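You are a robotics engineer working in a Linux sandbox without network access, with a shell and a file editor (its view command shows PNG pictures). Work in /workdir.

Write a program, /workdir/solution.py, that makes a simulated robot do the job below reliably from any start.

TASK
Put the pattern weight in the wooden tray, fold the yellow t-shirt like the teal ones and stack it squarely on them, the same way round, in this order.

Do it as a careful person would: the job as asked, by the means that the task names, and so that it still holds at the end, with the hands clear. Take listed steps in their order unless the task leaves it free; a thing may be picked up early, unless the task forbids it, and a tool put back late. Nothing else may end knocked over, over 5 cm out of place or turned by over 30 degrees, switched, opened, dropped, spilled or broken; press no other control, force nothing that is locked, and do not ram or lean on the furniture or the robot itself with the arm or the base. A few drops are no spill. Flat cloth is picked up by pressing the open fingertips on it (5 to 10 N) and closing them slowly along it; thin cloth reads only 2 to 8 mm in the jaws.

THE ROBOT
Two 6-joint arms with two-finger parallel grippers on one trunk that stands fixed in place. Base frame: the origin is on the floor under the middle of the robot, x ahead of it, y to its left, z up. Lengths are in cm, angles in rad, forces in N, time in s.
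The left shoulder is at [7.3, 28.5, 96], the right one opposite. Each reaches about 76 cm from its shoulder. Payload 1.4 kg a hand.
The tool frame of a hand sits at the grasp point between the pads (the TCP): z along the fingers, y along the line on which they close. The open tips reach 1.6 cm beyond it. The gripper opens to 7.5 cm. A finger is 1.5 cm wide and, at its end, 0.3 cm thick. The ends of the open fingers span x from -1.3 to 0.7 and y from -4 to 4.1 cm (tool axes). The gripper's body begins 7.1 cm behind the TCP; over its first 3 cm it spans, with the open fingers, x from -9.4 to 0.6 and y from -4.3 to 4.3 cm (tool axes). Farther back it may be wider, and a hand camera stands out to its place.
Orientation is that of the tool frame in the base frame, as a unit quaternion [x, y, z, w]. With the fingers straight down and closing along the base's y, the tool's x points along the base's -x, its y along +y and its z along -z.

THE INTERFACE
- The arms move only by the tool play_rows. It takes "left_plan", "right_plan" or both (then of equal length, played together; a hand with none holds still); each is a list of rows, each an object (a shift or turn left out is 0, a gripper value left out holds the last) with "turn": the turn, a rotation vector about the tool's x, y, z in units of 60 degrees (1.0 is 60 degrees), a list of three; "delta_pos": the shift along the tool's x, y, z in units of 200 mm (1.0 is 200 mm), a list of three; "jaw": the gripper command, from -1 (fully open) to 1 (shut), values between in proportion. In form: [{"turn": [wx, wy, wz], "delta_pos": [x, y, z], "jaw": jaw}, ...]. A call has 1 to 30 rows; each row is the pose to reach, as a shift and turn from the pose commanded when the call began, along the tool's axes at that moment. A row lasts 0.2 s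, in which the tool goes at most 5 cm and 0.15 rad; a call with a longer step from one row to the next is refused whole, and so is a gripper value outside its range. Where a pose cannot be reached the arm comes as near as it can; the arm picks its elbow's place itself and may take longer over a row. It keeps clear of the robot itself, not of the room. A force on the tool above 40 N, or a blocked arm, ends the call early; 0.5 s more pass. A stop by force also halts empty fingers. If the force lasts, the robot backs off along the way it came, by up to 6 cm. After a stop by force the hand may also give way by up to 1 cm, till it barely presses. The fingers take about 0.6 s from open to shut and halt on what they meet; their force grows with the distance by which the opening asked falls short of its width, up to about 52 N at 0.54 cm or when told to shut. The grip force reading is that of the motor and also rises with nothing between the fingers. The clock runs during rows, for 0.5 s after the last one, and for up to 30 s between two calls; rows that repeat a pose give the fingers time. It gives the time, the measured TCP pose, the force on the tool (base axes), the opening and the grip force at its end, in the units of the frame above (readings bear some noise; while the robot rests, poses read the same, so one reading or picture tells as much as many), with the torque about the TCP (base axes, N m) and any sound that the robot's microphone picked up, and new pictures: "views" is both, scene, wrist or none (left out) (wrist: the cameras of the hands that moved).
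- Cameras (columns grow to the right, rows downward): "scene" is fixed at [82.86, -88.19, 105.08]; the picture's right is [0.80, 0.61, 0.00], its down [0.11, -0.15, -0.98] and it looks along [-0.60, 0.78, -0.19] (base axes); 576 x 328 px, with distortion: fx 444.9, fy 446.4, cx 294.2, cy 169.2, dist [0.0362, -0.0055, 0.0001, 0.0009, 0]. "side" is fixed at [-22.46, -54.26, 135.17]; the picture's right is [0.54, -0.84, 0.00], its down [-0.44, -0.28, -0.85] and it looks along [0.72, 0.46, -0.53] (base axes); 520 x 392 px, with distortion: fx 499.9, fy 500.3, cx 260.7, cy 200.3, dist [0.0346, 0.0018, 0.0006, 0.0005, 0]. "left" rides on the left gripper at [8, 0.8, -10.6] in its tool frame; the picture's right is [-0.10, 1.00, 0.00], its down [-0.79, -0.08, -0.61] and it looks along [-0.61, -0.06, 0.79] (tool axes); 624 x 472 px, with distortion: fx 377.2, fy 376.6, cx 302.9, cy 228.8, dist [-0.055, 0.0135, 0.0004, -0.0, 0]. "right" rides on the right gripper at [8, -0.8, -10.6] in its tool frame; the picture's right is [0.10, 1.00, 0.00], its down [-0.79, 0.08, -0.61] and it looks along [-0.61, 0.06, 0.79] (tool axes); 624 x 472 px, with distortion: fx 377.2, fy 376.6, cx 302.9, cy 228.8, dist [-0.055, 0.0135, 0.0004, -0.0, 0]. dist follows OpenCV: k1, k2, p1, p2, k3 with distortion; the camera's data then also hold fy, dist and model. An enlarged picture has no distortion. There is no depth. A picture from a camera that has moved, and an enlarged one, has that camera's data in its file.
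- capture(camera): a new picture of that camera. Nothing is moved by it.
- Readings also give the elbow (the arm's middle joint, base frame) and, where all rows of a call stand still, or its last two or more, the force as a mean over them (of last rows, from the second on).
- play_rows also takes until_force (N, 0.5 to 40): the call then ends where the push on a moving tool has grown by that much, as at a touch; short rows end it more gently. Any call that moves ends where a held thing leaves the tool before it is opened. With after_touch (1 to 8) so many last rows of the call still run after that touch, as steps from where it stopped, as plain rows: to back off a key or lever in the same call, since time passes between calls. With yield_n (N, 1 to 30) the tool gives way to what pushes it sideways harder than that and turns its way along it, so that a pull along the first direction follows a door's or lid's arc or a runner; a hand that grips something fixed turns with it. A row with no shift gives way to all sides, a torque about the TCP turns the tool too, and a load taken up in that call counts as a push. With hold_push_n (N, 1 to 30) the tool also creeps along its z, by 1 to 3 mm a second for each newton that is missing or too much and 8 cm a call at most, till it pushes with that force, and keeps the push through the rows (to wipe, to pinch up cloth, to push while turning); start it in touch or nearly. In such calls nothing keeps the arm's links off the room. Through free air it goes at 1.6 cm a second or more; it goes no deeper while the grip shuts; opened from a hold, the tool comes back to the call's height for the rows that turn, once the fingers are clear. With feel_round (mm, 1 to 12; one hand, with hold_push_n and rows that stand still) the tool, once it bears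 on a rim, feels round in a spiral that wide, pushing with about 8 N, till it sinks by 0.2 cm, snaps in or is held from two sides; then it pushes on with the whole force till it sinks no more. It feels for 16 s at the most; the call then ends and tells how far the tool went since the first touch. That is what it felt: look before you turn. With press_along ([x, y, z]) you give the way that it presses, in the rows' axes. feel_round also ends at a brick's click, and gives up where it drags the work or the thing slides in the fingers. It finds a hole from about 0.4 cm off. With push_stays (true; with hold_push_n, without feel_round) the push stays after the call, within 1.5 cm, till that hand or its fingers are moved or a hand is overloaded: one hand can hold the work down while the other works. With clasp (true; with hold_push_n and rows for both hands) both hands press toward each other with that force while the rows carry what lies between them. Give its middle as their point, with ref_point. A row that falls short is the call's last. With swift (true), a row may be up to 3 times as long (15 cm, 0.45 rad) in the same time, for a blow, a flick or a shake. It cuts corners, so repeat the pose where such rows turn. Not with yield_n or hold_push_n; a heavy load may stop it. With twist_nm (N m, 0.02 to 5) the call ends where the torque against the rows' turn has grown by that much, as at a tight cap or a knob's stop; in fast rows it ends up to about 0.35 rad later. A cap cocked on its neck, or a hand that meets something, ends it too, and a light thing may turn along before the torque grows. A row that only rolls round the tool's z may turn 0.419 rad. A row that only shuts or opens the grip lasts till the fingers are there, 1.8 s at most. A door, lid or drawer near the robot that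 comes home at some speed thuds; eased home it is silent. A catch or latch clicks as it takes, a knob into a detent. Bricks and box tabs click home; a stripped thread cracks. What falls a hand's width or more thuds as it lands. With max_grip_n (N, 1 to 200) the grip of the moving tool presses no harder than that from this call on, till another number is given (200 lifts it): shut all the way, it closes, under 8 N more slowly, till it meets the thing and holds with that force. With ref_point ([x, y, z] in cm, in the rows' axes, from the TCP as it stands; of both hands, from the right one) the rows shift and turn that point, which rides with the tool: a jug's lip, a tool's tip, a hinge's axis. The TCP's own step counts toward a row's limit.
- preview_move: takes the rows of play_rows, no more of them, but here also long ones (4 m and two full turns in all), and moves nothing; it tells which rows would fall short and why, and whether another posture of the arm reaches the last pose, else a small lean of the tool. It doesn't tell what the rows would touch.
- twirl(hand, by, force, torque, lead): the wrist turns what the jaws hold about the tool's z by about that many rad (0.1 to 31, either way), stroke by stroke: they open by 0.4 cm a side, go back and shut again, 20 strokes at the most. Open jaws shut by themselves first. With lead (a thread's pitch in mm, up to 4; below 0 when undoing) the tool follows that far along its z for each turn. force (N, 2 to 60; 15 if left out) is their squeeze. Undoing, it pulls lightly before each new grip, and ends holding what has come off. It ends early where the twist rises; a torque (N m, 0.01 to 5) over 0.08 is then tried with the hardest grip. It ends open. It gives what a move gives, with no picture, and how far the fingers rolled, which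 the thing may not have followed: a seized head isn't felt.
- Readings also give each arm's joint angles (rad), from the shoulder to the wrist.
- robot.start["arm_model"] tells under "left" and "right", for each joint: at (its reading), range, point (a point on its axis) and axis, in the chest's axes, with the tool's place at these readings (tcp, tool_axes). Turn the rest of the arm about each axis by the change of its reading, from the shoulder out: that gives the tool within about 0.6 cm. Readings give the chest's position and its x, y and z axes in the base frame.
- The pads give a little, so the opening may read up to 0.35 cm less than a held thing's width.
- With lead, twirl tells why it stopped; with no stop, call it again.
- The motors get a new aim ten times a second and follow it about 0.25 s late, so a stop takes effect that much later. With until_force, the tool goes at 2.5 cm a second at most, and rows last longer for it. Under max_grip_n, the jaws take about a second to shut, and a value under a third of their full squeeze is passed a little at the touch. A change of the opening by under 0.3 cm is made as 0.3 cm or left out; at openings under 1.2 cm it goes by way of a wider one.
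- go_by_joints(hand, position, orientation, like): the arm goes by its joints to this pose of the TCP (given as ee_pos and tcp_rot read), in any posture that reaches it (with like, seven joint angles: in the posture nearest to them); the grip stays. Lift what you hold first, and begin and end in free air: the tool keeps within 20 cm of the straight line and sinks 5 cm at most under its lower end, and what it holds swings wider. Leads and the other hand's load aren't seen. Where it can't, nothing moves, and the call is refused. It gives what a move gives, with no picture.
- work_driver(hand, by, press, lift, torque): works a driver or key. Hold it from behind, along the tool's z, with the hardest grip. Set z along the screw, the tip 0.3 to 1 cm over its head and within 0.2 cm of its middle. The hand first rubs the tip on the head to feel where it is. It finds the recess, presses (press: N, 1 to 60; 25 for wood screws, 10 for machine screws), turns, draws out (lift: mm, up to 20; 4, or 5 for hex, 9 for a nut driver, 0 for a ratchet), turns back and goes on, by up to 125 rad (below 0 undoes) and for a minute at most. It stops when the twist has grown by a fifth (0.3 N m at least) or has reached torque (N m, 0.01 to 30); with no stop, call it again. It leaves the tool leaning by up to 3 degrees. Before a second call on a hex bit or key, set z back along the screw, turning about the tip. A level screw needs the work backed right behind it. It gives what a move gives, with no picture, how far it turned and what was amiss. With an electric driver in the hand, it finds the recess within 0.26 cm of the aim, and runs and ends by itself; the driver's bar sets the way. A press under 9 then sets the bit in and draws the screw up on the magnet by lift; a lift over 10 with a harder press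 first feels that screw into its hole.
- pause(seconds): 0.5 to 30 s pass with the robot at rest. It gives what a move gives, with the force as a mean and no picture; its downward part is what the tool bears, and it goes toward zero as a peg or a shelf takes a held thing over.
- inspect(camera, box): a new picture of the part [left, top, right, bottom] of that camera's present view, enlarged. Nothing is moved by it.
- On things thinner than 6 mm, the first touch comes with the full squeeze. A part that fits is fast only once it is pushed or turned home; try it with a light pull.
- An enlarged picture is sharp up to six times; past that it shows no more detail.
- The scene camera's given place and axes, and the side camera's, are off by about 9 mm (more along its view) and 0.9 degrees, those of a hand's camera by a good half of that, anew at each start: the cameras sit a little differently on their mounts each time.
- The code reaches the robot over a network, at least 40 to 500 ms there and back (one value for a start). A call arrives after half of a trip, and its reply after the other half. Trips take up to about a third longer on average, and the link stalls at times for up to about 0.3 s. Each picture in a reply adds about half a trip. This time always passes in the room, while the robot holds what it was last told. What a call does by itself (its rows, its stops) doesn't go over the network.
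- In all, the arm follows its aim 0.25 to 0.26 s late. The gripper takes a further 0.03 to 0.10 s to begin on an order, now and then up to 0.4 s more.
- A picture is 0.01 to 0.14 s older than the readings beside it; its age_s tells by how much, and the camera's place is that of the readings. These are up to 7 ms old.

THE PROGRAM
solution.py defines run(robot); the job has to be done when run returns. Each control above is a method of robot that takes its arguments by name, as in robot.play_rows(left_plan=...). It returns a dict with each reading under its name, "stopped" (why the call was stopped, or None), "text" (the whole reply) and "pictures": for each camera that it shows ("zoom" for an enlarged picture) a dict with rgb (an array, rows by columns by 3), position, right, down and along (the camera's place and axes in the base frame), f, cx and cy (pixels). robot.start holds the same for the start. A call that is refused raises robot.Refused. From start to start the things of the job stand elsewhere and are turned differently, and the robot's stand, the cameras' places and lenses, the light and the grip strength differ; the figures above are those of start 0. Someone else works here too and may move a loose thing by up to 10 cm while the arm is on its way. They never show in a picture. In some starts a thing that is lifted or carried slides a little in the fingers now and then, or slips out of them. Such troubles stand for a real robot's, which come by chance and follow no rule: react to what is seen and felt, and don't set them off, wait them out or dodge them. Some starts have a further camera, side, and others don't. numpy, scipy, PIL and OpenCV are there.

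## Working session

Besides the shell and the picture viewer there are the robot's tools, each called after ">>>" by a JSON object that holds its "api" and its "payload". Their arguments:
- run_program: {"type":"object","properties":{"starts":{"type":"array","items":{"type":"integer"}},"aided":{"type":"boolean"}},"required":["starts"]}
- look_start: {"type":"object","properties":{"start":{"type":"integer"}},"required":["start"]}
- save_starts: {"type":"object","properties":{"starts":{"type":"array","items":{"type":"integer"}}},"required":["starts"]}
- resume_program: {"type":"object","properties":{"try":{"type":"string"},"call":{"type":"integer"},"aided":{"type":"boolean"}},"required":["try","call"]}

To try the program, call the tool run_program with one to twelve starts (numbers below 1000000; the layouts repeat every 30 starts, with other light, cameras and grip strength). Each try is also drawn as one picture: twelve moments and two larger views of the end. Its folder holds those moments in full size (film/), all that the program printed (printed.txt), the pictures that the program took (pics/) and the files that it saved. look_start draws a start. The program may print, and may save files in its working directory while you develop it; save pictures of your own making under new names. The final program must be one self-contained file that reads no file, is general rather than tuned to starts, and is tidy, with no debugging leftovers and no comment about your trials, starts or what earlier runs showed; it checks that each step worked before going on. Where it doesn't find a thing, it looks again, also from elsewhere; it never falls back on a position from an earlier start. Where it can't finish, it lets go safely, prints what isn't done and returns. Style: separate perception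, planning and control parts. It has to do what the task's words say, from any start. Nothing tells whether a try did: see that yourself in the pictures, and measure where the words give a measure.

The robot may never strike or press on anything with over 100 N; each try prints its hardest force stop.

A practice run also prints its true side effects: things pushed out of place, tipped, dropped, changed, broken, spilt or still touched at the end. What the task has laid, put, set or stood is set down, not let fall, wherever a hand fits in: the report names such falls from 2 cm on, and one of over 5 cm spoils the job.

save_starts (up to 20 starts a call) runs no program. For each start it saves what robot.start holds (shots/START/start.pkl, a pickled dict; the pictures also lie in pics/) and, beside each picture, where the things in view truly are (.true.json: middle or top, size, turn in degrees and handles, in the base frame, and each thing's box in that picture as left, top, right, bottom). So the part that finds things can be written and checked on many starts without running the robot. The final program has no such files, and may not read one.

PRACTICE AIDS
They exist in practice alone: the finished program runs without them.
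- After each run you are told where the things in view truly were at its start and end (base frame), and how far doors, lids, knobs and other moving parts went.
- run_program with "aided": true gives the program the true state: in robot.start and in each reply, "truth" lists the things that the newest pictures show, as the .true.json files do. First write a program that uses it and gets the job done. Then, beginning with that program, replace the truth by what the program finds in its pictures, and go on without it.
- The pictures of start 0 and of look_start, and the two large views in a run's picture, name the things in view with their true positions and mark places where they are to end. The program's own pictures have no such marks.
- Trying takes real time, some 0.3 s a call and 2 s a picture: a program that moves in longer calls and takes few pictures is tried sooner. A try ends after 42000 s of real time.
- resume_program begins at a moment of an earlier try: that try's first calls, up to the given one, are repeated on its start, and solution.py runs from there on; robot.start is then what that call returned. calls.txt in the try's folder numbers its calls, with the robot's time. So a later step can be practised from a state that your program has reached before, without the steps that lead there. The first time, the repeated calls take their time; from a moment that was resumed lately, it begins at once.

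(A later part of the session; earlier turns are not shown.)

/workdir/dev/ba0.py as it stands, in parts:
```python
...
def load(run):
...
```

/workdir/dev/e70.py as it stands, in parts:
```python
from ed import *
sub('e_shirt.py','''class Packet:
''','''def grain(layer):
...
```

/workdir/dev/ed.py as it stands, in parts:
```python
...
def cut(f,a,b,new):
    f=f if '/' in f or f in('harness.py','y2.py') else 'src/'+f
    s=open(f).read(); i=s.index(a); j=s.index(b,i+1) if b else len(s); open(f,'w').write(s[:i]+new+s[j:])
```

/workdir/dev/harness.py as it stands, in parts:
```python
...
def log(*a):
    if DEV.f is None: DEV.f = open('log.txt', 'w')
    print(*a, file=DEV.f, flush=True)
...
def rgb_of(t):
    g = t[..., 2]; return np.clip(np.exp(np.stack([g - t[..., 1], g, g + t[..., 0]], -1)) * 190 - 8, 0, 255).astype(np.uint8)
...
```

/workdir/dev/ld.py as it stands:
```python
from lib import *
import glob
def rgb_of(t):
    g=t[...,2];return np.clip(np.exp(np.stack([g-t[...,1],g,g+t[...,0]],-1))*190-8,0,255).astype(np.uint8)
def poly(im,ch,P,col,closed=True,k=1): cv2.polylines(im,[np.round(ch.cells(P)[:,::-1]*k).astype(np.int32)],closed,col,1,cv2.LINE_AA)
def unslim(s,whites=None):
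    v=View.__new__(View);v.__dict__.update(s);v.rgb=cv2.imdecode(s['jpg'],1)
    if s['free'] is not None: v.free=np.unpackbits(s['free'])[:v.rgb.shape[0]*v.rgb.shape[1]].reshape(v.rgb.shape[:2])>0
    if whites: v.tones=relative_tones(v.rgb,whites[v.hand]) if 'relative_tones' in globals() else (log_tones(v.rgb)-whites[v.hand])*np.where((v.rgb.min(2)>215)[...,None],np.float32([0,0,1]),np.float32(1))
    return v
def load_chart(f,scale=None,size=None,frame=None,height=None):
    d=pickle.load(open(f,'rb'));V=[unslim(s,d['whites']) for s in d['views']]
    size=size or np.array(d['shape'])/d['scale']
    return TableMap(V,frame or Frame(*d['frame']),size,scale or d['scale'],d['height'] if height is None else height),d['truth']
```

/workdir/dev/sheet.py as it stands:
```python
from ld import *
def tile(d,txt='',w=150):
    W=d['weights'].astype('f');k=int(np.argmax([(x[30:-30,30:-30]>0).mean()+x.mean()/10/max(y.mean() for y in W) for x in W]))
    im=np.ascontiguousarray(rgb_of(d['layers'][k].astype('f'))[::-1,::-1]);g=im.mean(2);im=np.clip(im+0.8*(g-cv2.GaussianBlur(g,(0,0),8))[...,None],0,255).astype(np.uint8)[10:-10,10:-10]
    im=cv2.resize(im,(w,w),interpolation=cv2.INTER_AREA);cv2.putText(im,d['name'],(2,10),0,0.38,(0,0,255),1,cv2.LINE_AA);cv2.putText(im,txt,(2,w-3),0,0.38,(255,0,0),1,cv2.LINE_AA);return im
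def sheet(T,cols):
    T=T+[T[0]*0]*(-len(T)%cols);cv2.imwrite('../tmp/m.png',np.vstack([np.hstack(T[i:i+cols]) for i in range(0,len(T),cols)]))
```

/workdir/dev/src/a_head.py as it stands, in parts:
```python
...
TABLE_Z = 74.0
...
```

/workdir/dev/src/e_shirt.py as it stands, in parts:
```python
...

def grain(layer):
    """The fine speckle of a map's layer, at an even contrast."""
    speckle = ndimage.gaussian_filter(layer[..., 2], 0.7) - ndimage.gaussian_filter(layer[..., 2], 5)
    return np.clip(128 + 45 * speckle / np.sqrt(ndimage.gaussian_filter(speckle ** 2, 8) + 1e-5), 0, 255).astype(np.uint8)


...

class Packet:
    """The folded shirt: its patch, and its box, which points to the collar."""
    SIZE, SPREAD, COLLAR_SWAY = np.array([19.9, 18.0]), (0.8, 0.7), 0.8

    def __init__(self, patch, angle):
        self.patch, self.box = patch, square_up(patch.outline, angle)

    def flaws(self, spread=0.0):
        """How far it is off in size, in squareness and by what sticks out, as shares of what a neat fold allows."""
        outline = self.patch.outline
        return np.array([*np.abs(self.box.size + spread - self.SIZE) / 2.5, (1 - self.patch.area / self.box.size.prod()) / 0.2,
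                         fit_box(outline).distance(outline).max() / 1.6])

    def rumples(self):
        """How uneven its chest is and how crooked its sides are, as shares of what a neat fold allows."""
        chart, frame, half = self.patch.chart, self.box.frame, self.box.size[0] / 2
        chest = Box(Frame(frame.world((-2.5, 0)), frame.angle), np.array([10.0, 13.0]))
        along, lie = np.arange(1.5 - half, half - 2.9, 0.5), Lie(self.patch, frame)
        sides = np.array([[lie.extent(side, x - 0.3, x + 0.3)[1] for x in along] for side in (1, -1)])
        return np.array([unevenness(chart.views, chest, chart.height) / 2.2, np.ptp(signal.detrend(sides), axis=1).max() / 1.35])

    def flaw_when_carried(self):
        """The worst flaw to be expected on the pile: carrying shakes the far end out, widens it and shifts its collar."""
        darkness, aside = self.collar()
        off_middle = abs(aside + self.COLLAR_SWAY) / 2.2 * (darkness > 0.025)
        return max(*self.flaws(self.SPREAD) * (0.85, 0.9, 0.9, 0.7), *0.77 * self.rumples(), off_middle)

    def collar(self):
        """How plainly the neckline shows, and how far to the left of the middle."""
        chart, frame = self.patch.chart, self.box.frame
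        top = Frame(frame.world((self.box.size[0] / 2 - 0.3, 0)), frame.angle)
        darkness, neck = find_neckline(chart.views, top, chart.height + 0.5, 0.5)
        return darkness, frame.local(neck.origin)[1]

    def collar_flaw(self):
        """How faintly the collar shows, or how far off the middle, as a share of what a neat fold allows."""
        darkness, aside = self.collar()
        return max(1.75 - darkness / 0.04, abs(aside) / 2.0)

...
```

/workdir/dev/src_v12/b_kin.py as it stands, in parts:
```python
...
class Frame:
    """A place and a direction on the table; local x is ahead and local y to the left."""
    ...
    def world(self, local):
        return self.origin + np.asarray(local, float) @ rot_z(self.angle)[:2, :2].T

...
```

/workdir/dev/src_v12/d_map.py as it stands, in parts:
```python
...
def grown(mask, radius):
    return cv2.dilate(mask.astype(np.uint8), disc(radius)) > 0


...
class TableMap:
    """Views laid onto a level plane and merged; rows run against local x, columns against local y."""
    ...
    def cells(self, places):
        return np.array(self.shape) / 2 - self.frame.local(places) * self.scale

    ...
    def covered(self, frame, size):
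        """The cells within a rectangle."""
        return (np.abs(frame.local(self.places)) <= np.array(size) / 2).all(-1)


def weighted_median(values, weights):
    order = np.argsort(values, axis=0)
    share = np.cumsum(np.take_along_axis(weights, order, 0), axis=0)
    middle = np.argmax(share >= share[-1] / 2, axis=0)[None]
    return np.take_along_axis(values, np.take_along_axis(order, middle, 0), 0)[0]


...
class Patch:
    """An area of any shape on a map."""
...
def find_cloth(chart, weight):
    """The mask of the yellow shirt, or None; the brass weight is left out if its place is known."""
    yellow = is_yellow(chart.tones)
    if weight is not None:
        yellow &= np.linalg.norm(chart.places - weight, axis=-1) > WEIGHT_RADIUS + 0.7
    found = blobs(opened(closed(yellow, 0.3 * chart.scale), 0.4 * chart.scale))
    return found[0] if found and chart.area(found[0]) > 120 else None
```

View /workdir/tmp/m.png

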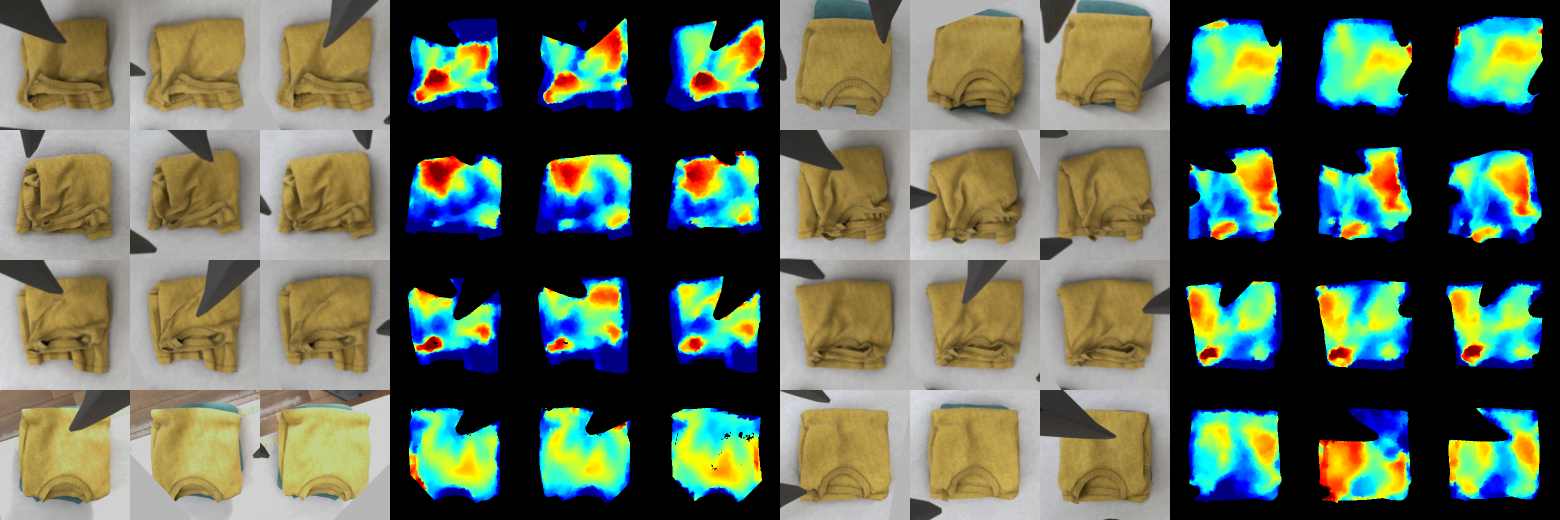

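```bash
cd /workdir/dev; cat > e71.py <<'EOF'
from ed import *
cut('e_shirt.py','def grain(layer):','class Packet:','''def grain(layer, seen):
    """The fine speckle of a map's layer at an even contrast, and blank where it is not seen."""
    speckle = seen * (ndimage.gaussian_filter(layer[..., 2], 0.7) - ndimage.gaussian_filter(layer[..., 2], 5))
    return np.clip(128 + 45 * speckle / np.sqrt(ndimage.gaussian_filter(speckle ** 2, 8) + 1e-5), 0, 255).astype(np.uint8)


def relief(chart, pair, area):
    """The cloth's height over its median in an area, told by how its grain shifts between two views, and each cell's weight."""
    seen = [~grown(chart.weights[k] == 0, 0.4 * chart.scale) for k in pair]
    shared = area & seen[0] & seen[1]
    if chart.area(shared) < 30:
        return np.zeros((2, *chart.shape))
    matcher = cv2.DISOpticalFlow_create(cv2.DISOPTICAL_FLOW_PRESET_MEDIUM)
    matcher.setFinestScale(0)
    matcher.setPatchSize(16)
    flow = matcher.calc(*(grain(chart.layers[k], mask) for k, mask in zip(pair, seen)), None)
    shift = (chart.world(chart.cells(chart.places) + flow[..., ::-1]) - chart.places) @ (1, 1j)
    slants = [(chart.places - eye[:2]) / (eye[2] - TABLE_Z - chart.height) for eye in (chart.views[k].place for k in pair)]
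    parallax = (slants[1] - slants[0]) @ (1, 1j)
    shift *= np.exp(-1j * np.angle(parallax))
    rise = shift.real / np.maximum(np.abs(parallax), 0.1)
    matched = shared & (np.abs(shift.imag - np.median(shift.imag[shared])) < 0.15)
    return rise - np.median(rise[shared]), matched * np.abs(parallax) * (matched.sum() > 0.7 * shared.sum())


def unevenness(views, box, height):
    """How much the height of the cloth varies within a box."""
    chart = TableMap(views, box.frame, box.size + 13, 10, height)
    area = chart.covered(box.frame, box.size)
    reliefs = np.array([relief(chart, pair, area) for pair in itertools.combinations(range(len(views)), 2)])
    if not (reliefs.size and reliefs[:, 1].any()):
        return 0.0
    return np.ptp(np.percentile(weighted_median(reliefs[:, 0], reliefs[:, 1])[reliefs[:, 1].any(0)], [5, 95]))


''')
EOF
PYTHONPATH=. python3 e71.py; cat > t68.py <<'EOF'
from sheet import *
rows=[]
for run in sys.argv[1:]:
  for d in sorted(glob.glob(f'../runs/{run}_start*'),key=lambda d:int(d.split('start')[1])):
    L=open(d+'/log.txt').read().split('\n');ang=0;pa=0;state=None;cur=None
    for i,l in enumerate(L):
        if l.startswith('LIE True'): ang=math.radians(float(l.split(']')[1].split()[0]))-math.pi
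        if l.startswith('PILE'): pa=math.radians(float(l.split(']')[1].split()[0]))
        if l.startswith('PROFILE'): state=0;cur=[];rows.append((run[1:]+'/'+d.split('start')[1],cur))
        if l.startswith('LIE'): state=None
        if l.startswith('CHART') and state is not None:
            n=l.split()[1]
            if (state==0 and n.endswith('run')) or n.endswith('flaw'):
                ch,tr=load_chart(f'{d}/{n}.pkl');P=Packet(Patch(ch,find_cloth(ch,None)),pa if n.endswith('flaw') else ang)
                fl=max(*P.flaws(),P.collar_flaw()) if state else P.flaw_when_carried()
                cur.append((n[2:4],*P.rumples()*(1 if state else 0.77),fl));state+=1
for n,c in sorted([r for r in rows if r[1]],key=lambda r:max(r[1][0][1:3])):
    if len(c)>1: print(n,' | '.join('%s %.2f %.2f f%.2f'%x for x in c),'OK' if max(c[1][1:])<0.9 else '')
print(len(rows),'folds;',sum(c[0][3]<0.9 for n,c in rows if c),'pass pre;',sum(c[0][3]<0.9 and max(c[1][1:])<0.9 for n,c in rows if len(c)>1),'pass both')
EOF
python3 t68.py 044 045 046 048
```

```text
48/208 12 0.36 0.32 f0.59 | 14 0.46 0.41 f0.97 
44/149 09 0.39 0.27 f0.39 | 11 0.84 0.35 f0.79 | 12 0.77 0.53 f0.68 OK
48/204 10 0.43 0.27 f0.55 | 12 0.69 0.33 f0.80 | 13 0.63 0.51 f0.73 OK
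45/161 23 0.43 0.38 f0.66 | 25 0.64 0.68 f0.58 | 26 0.59 0.54 f0.46 OK
48/208 46 0.48 0.34 f0.97 | 48 0.68 0.69 f0.85 OK
45/173 08 0.50 0.31 f0.66 | 10 0.62 0.42 f0.77 | 11 0.53 0.51 f0.89 OK
45/161 09 0.50 0.23 f0.82 | 11 0.69 0.79 f1.25 
45/185 29 0.51 0.18 f0.68 | 31 0.82 0.38 f0.50 | 32 0.79 0.28 f0.66 OK
48/206 09 0.51 0.41 f0.80 | 11 0.66 0.18 f0.80 | 12 0.64 0.38 f0.83 OK
44/83 30 0.53 0.28 f0.86 | 32 0.57 0.49 f0.67 | 33 0.56 0.47 f0.65 OK
48/201 38 0.56 0.23 f0.76 | 40 0.45 0.41 f0.69 | 41 0.44 0.37 f0.75 OK
48/203 21 0.56 0.48 f0.82 | 23 0.92 3.94 f1.25 
48/210 10 0.57 0.28 f0.88 | 12 0.79 0.72 f0.88 | 13 0.85 0.63 f0.79 OK
48/203 35 0.58 0.26 f0.59 | 37 0.71 0.49 f0.93 
46/191 15 0.58 0.32 f0.58 | 17 0.60 0.25 f0.79 | 18 0.58 0.27 f0.72 OK
48/201 28 0.59 0.38 f0.59 | 30 0.67 0.53 f0.80 OK
48/200 09 0.63 0.35 f0.63 | 11 0.71 0.35 f0.60 | 12 0.71 0.43 f0.59 OK
46/184 15 0.64 0.43 f0.71 | 17 0.61 0.72 f0.70 OK
46/189 07 0.65 0.30 f0.93 | 09 0.52 1.92 f1.00 
44/156 15 0.65 0.34 f0.65 | 17 0.81 0.85 f0.95 | 18 0.86 0.65 f1.04 
48/208 29 0.65 0.41 f0.81 | 31 0.47 0.48 f1.05 
44/115 23 0.66 0.45 f0.66 | 25 0.87 0.80 f0.76 OK
44/57 20 0.66 0.44 f0.66 | 22 0.74 0.55 f0.68 | 23 0.87 0.36 f0.62 OK
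46/179 12 0.69 0.42 f0.69 | 14 0.71 0.48 f0.58 | 15 0.69 0.64 f0.50 OK
48/201 12 0.70 0.34 f0.70 | 14 1.25 1.09 f0.87 
46/187 23 0.75 0.42 f0.75 | 25 0.87 0.84 f0.80 OK
48/211 32 0.76 0.34 f0.78 | 34 0.58 0.56 f0.70 | 35 0.59 0.31 f0.72 OK
44/115 10 0.79 0.53 f0.79 | 12 1.03 0.89 f1.18 
45/182 13 0.81 0.28 f0.81 | 15 0.77 0.27 f0.53 | 16 0.74 0.21 f0.80 OK
46/195 13 0.81 0.48 f0.81 | 15 0.58 1.60 f1.16 
48/207 48 0.65 0.83 f0.83 | 50 0.96 1.10 f0.83 
44/134 09 0.70 0.85 f0.85 | 11 0.83 0.38 f0.72 | 12 0.86 0.45 f0.57 OK
44/61 11 0.87 0.19 f0.87 | 13 0.67 0.52 f0.84 | 14 0.66 0.58 f0.84 OK
46/160 17 0.89 0.44 f0.89 | 19 0.79 0.58 f0.79 | 20 0.73 0.38 f0.79 OK
44/34 14 0.91 0.65 f0.91 | 16 0.58 1.04 f1.00 | 17 0.59 0.91 f1.03 
45/168 12 0.77 0.92 f0.93 | 14 0.78 0.46 f1.25 
46/192 37 0.93 0.53 f1.50 | 39 1.05 1.69 f1.13 
45/183 22 0.96 0.17 f0.96 | 24 0.75 0.31 f0.72 | 25 0.63 0.24 f0.71 OK
46/199 11 0.97 0.24 f0.97 | 13 1.40 0.75 f0.85 | 14 1.57 0.61 f0.83 
48/209 12 0.93 1.00 f1.00 | 14 0.90 1.72 f0.88 | 15 0.94 1.16 f0.87 
44/50 10 1.03 0.27 f1.03 | 12 1.11 0.42 f0.78 | 13 1.12 0.20 f0.89 
44/54 12 1.04 0.22 f1.04 | 14 0.97 1.70 f1.21 
46/192 12 1.05 0.64 f1.05 | 14 1.06 0.30 f1.25 
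46/168 21 1.12 0.44 f1.12 | 23 1.35 0.89 f0.88 | 24 1.43 0.82 f0.87 
46/188 14 0.65 1.19 f1.19 | 16 0.82 1.53 f1.25 
45/167 18 1.20 0.92 f1.20 | 20 0.82 1.07 f0.75 | 21 0.94 0.61 f0.73 
46/195 32 1.20 0.81 f1.20 | 34 1.30 0.34 f0.93 
45/188 11 1.22 0.62 f1.22 | 13 0.99 2.75 f1.80 
45/185 11 1.11 1.26 f1.26 | 13 0.73 0.41 f1.45 
46/197 16 0.62 1.34 f1.34 | 18 0.66 0.35 f0.76 | 19 0.64 0.31 f0.66 OK
48/202 08 0.85 1.57 f1.57 | 10 0.71 1.75 f0.80 | 11 0.71 1.93 f0.84 
46/188 29 1.08 1.77 f1.77 | 31 1.02 0.97 f1.32 
46/189 27 1.00 1.93 f1.93 | 29 1.67 4.18 f1.25 
46/184 30 0.85 2.03 f2.03 | 32 0.83 0.92 f1.25 
48/211 15 0.81 2.17 f2.17 | 17 1.18 2.52 f0.77 
73 folds; 38 pass pre; 22 pass both
```

```bash
cd /workdir/runs; for d in 049_start3*; do echo -n "$d: "; tail -1 $d/calls.txt; done; cd ../dev; cat > t69.py <<'EOF'
from sheet import *
import re
rows=[]
for run in sys.argv[1:]:
  for d in sorted(glob.glob(f'../runs/{run}_start*'),key=lambda d:int(d.split('start')[1])):
    L=open(d+'/log.txt').read().split('\n');ang=0;pa=0;state=None;cur=None;last=None
    for i,l in enumerate(L):
        if l.startswith('CHART'): last=f'{d}/{l.split()[1]}.pkl'
        if l.startswith('LIE'): state=None
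        if l.startswith('LIE True'):
            v=[float(x) for x in re.findall(r'-?\d+\.?\d*',l)];ang=math.radians(v[2])-math.pi;cur=dict(name=run[1:]+'/'+d.split('start')[1]+':'+last.split('/')[-1][2:4],flat=last,lie=v,strips=[],ops=[]);state=-1
        if l.startswith('PILE'): pa=math.radians(float(l.split(']')[1].split()[0]))
        if state==-1 and l.startswith('CHART'): cur['strips'].append(last)
        if state==-1 and l.startswith(('TURN','SWEEP')): cur['ops'].append(l)
        if l.startswith('PROFILE'): state=0
        if l.startswith('CHART') and state is not None and state>=0:
            n=l.split()[1]
            if (state==0 and n.endswith('run')) or n.endswith('flaw'):
                ch,tr=load_chart(last);P=Packet(Patch(ch,find_cloth(ch,None)),pa if n.endswith('flaw') else ang)
                if state==0:
                    dk,aside=P.collar();cur['pre']=np.array([*P.flaws(P.SPREAD)*(0.85,0.9,0.9,0.7),*0.77*P.rumples(),abs(aside+0.8)/2.2*(dk>0.025)]);cur['packet']=last;cur['size']=P.box.size;cur['aside']=aside;rows.append(cur)
                elif state==1: cur['post']=np.array([*P.flaws(),*P.rumples(),P.collar_flaw()])
                state+=1
pickle.dump(rows,open('../tmp/folds.pkl','wb'))
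for r in sorted(rows,key=lambda r:min(r['lie'][8],r['lie'][10])):
    v=r['lie'];print('%-10s s%.0f %4.1f %4.1f'%(r['name'],v[3],v[8],v[10]),'LWFJHBC'[r['pre'].argmax()]+'%.2f'%r['pre'].max(),'LWFJHBC'[r['post'].argmax()]+'%.2f'%r['post'].max() if 'post' in r else '-','OK' if 'post' in r and max(r['post'].max(),r['pre'].max())<0.9 else '')
EOF
python3 t69.py 044 045 046 048 | pr -3 -t -w 130
```

```text
049_start302: 392 1144.3 s play_rows
049_start303: 422 1043.5 s play_rows
049_start304: 388 979.8 s play_rows
049_start305: 277 702.2 s play_rows
049_start306: 659 1762.8 s play_rows
049_start307: 255 632.4 s play_rows
049_start308: 256 663.6 s play_rows
049_start309: 1188 3273.8 s play_rows
049_start310: 238 603.0 s play_rows
049_start311: 350 971.4 s play_rows
049_start312: 612 1635.2 s play_rows
049_start313: 244 705.7 s play_rows
46/168:14  s73 16.6 14.1 H1.12 H1.35	   48/208:06  s74 16.5 16.9 W0.59 W0.97	      48/204:06	 s82 17.8 17.7 C0.55 L0.80 OK
46/199:08  s77 20.3 14.7 H0.97 H1.40	   45/183:18  s78 16.6 18.6 H0.96 H0.75	      45/173:05	 s79 17.8 17.8 J0.66 L0.77 OK
48/207:24  s76 19.5 14.9 J1.05 -	   44/83:05   s81 21.3 16.7 B2.15 -	      45/184:38	 s87 21.4 17.8 B3.06 -
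48/211:10  s81 15.1 20.1 B2.17 B2.52	   44/107:24  s73 16.7 19.1 H0.69 -	      46/189:25	 s99 21.6 17.8 B1.93 B4.18
44/54:26   s67 17.5 15.4 C0.93 -	   48/201:24  s81 18.6 16.7 H0.59 C0.80 OK    46/197:12	 s86 17.8 18.6 B1.34 L0.76
45/188:08  s76 15.4 20.4 H1.22 B2.75	   48/205:06  s82 17.4 16.8 H0.88 -	      45/168:08	 s76 18.5 17.9 C0.93 C1.25
46/187:18  s71 16.8 15.4 H0.75 H0.87 OK	   48/210:06  s83 18.3 16.8 J0.88 C0.88 OK    45/188:22	 s75 18.4 18.0 H0.93 -
44/156:10  s71 17.8 15.5 H0.65 J0.95	   44/149:06  s91 20.8 16.9 H0.39 H0.84 OK    44/50:06	 s86 18.3 18.1 H1.03 H1.11
45/182:08  s71 17.7 15.5 H0.81 H0.77 OK	   46/192:31  s75 16.9 18.0 C1.50 B1.69	      46/191:12	 s84 18.2 18.1 H0.58 L0.79 OK
48/209:08  s95 20.9 15.6 B1.00 B1.72	   44/57:16   s84 17.0 18.5 H0.66 H0.74 OK    44/34:10	 s89 21.5 18.3 H0.91 B1.04
44/115:06  s84 17.4 15.7 H0.79 C1.18	   44/115:19  s75 18.1 17.0 H0.66 H0.87 OK    48/206:06	 s90 18.3 21.1 J0.80 J0.80 OK
48/207:43  s78 17.1 15.7 B0.83 B1.10	   44/134:06  s85 19.1 17.1 B0.85 H0.83 OK    45/161:20	 s82 18.4 19.8 C0.66 B0.68 OK
45/160:12  s65 15.8 20.6 H1.23 -	   45/184:06  s76 17.4 17.1 L5.56 -	      48/201:06	 s82 18.4 19.3 H0.70 H1.25
46/195:10  s86 18.5 15.8 H0.81 B1.60	   45/183:06  s84 17.2 21.1 H1.19 -	      48/208:43	 s77 18.4 20.9 W0.97 W0.85
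44/54:06   s69 17.8 16.0 H1.04 B1.70	   48/201:36  s75 18.3 17.2 J0.76 L0.69 OK    45/185:08	 s88 18.8 18.5 B1.26 C1.45
46/187:40  s84 16.1 17.9 H0.78 -	   44/61:06   s85 18.6 17.3 H0.87 J0.84 OK    45/184:22	 s90 21.7 18.7 B0.91 -
46/192:08  s76 16.8 16.1 H1.05 C1.25	   48/200:06  s76 17.3 20.4 H0.63 H0.71 OK    46/184:27	 s87 19.6 18.7 B2.03 C1.25
46/195:28  s85 16.2 20.8 H1.20 H1.30	   48/203:48  s75 17.5 17.3 B1.26 -	      44/57:06	 s98 18.8 21.3 C1.50 -
48/208:26  s86 16.2 21.2 W0.81 W1.05	   44/107:08  s86 18.5 17.4 B0.78 -	      46/189:04	 s87 18.8 19.1 C0.93 B1.92
46/184:10  s65 16.3 16.8 J0.71 B0.72 OK	   44/120:18  s65 17.7 17.5 W0.68 -	      45/161:06	 s97 19.2 20.8 C0.82 C1.25
46/188:10  s76 16.3 21.2 B1.19 B1.53	   45/167:12  s83 18.9 17.5 H1.20 B1.07	      44/83:27	 s91 21.2 19.5 J0.86 J0.67 OK
46/160:10  s75 17.5 16.4 H0.89 L0.79 OK	   45/185:26  s89 20.6 17.5 J0.68 H0.82 OK    46/187:04	 s105 21.5 20.1 W0.91 -
46/179:09  s86 17.7 16.4 H0.69 H0.71 OK	   48/203:18  s84 18.8 17.6 C0.82 B3.94	      48/203:03	 s96 22.3 20.2 C0.77 -
46/188:26  s76 16.4 20.6 B1.77 W1.32	   48/202:04  s78 17.7 18.4 B1.57 B1.75	      48/211:29	 s99 20.5 21.9 W0.78 J0.70 OK
48/203:32  s85 18.1 16.5 C0.59 W0.93
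```

```bash
cd /workdir/dev; cat > t70.py <<'EOF'
from sheet import *
R=pickle.load(open('../tmp/folds.pkl','rb'));T=[]
def view(f,F,size,k=4):
    ch,tr=load_chart(f);hi=TableMap(ch.views,F,size,k*1.5,ch.height);W=hi.weights;j=int(np.argmax([(x>0).mean()+x.mean()/10/max(y.mean() for y in W) for x in W]))
    im=np.ascontiguousarray(rgb_of(hi.layers[j] if (W[j]>0).mean()>0.8 else hi.tones));g=im.mean(2);im=np.clip(im+0.8*(g-cv2.GaussianBlur(g,(0,0),8))[...,None],0,255).astype(np.uint8)
    return im
bad=sys.argv[1]=='bad'
for r in R:
    v=r['lie'];F=Frame(np.array(v[:2]),math.radians(v[2]));s=r['pre'][4:6].max()
    if (s>0.95) if bad else (s<0.67):
        a=view(r['strips'][0],Frame(F.world((26,0)),F.angle),(28,26));b=view(r['strips'][-1],Frame(F.world((26,0)),F.angle),(28,26));im=np.hstack([a,b]);cv2.putText(im,r['name']+' H%.2f B%.2f n%d'%(*r['pre'][4:6],len(r['strips'])),(2,10),0,0.4,(0,0,255),1,cv2.LINE_AA);T.append(im)
sheet(T[:25],5)
EOF
python3 t70.py bad; cp ../tmp/m.png ../tmp/m2.png; python3 t70.py good
```

```text
(no output)
```

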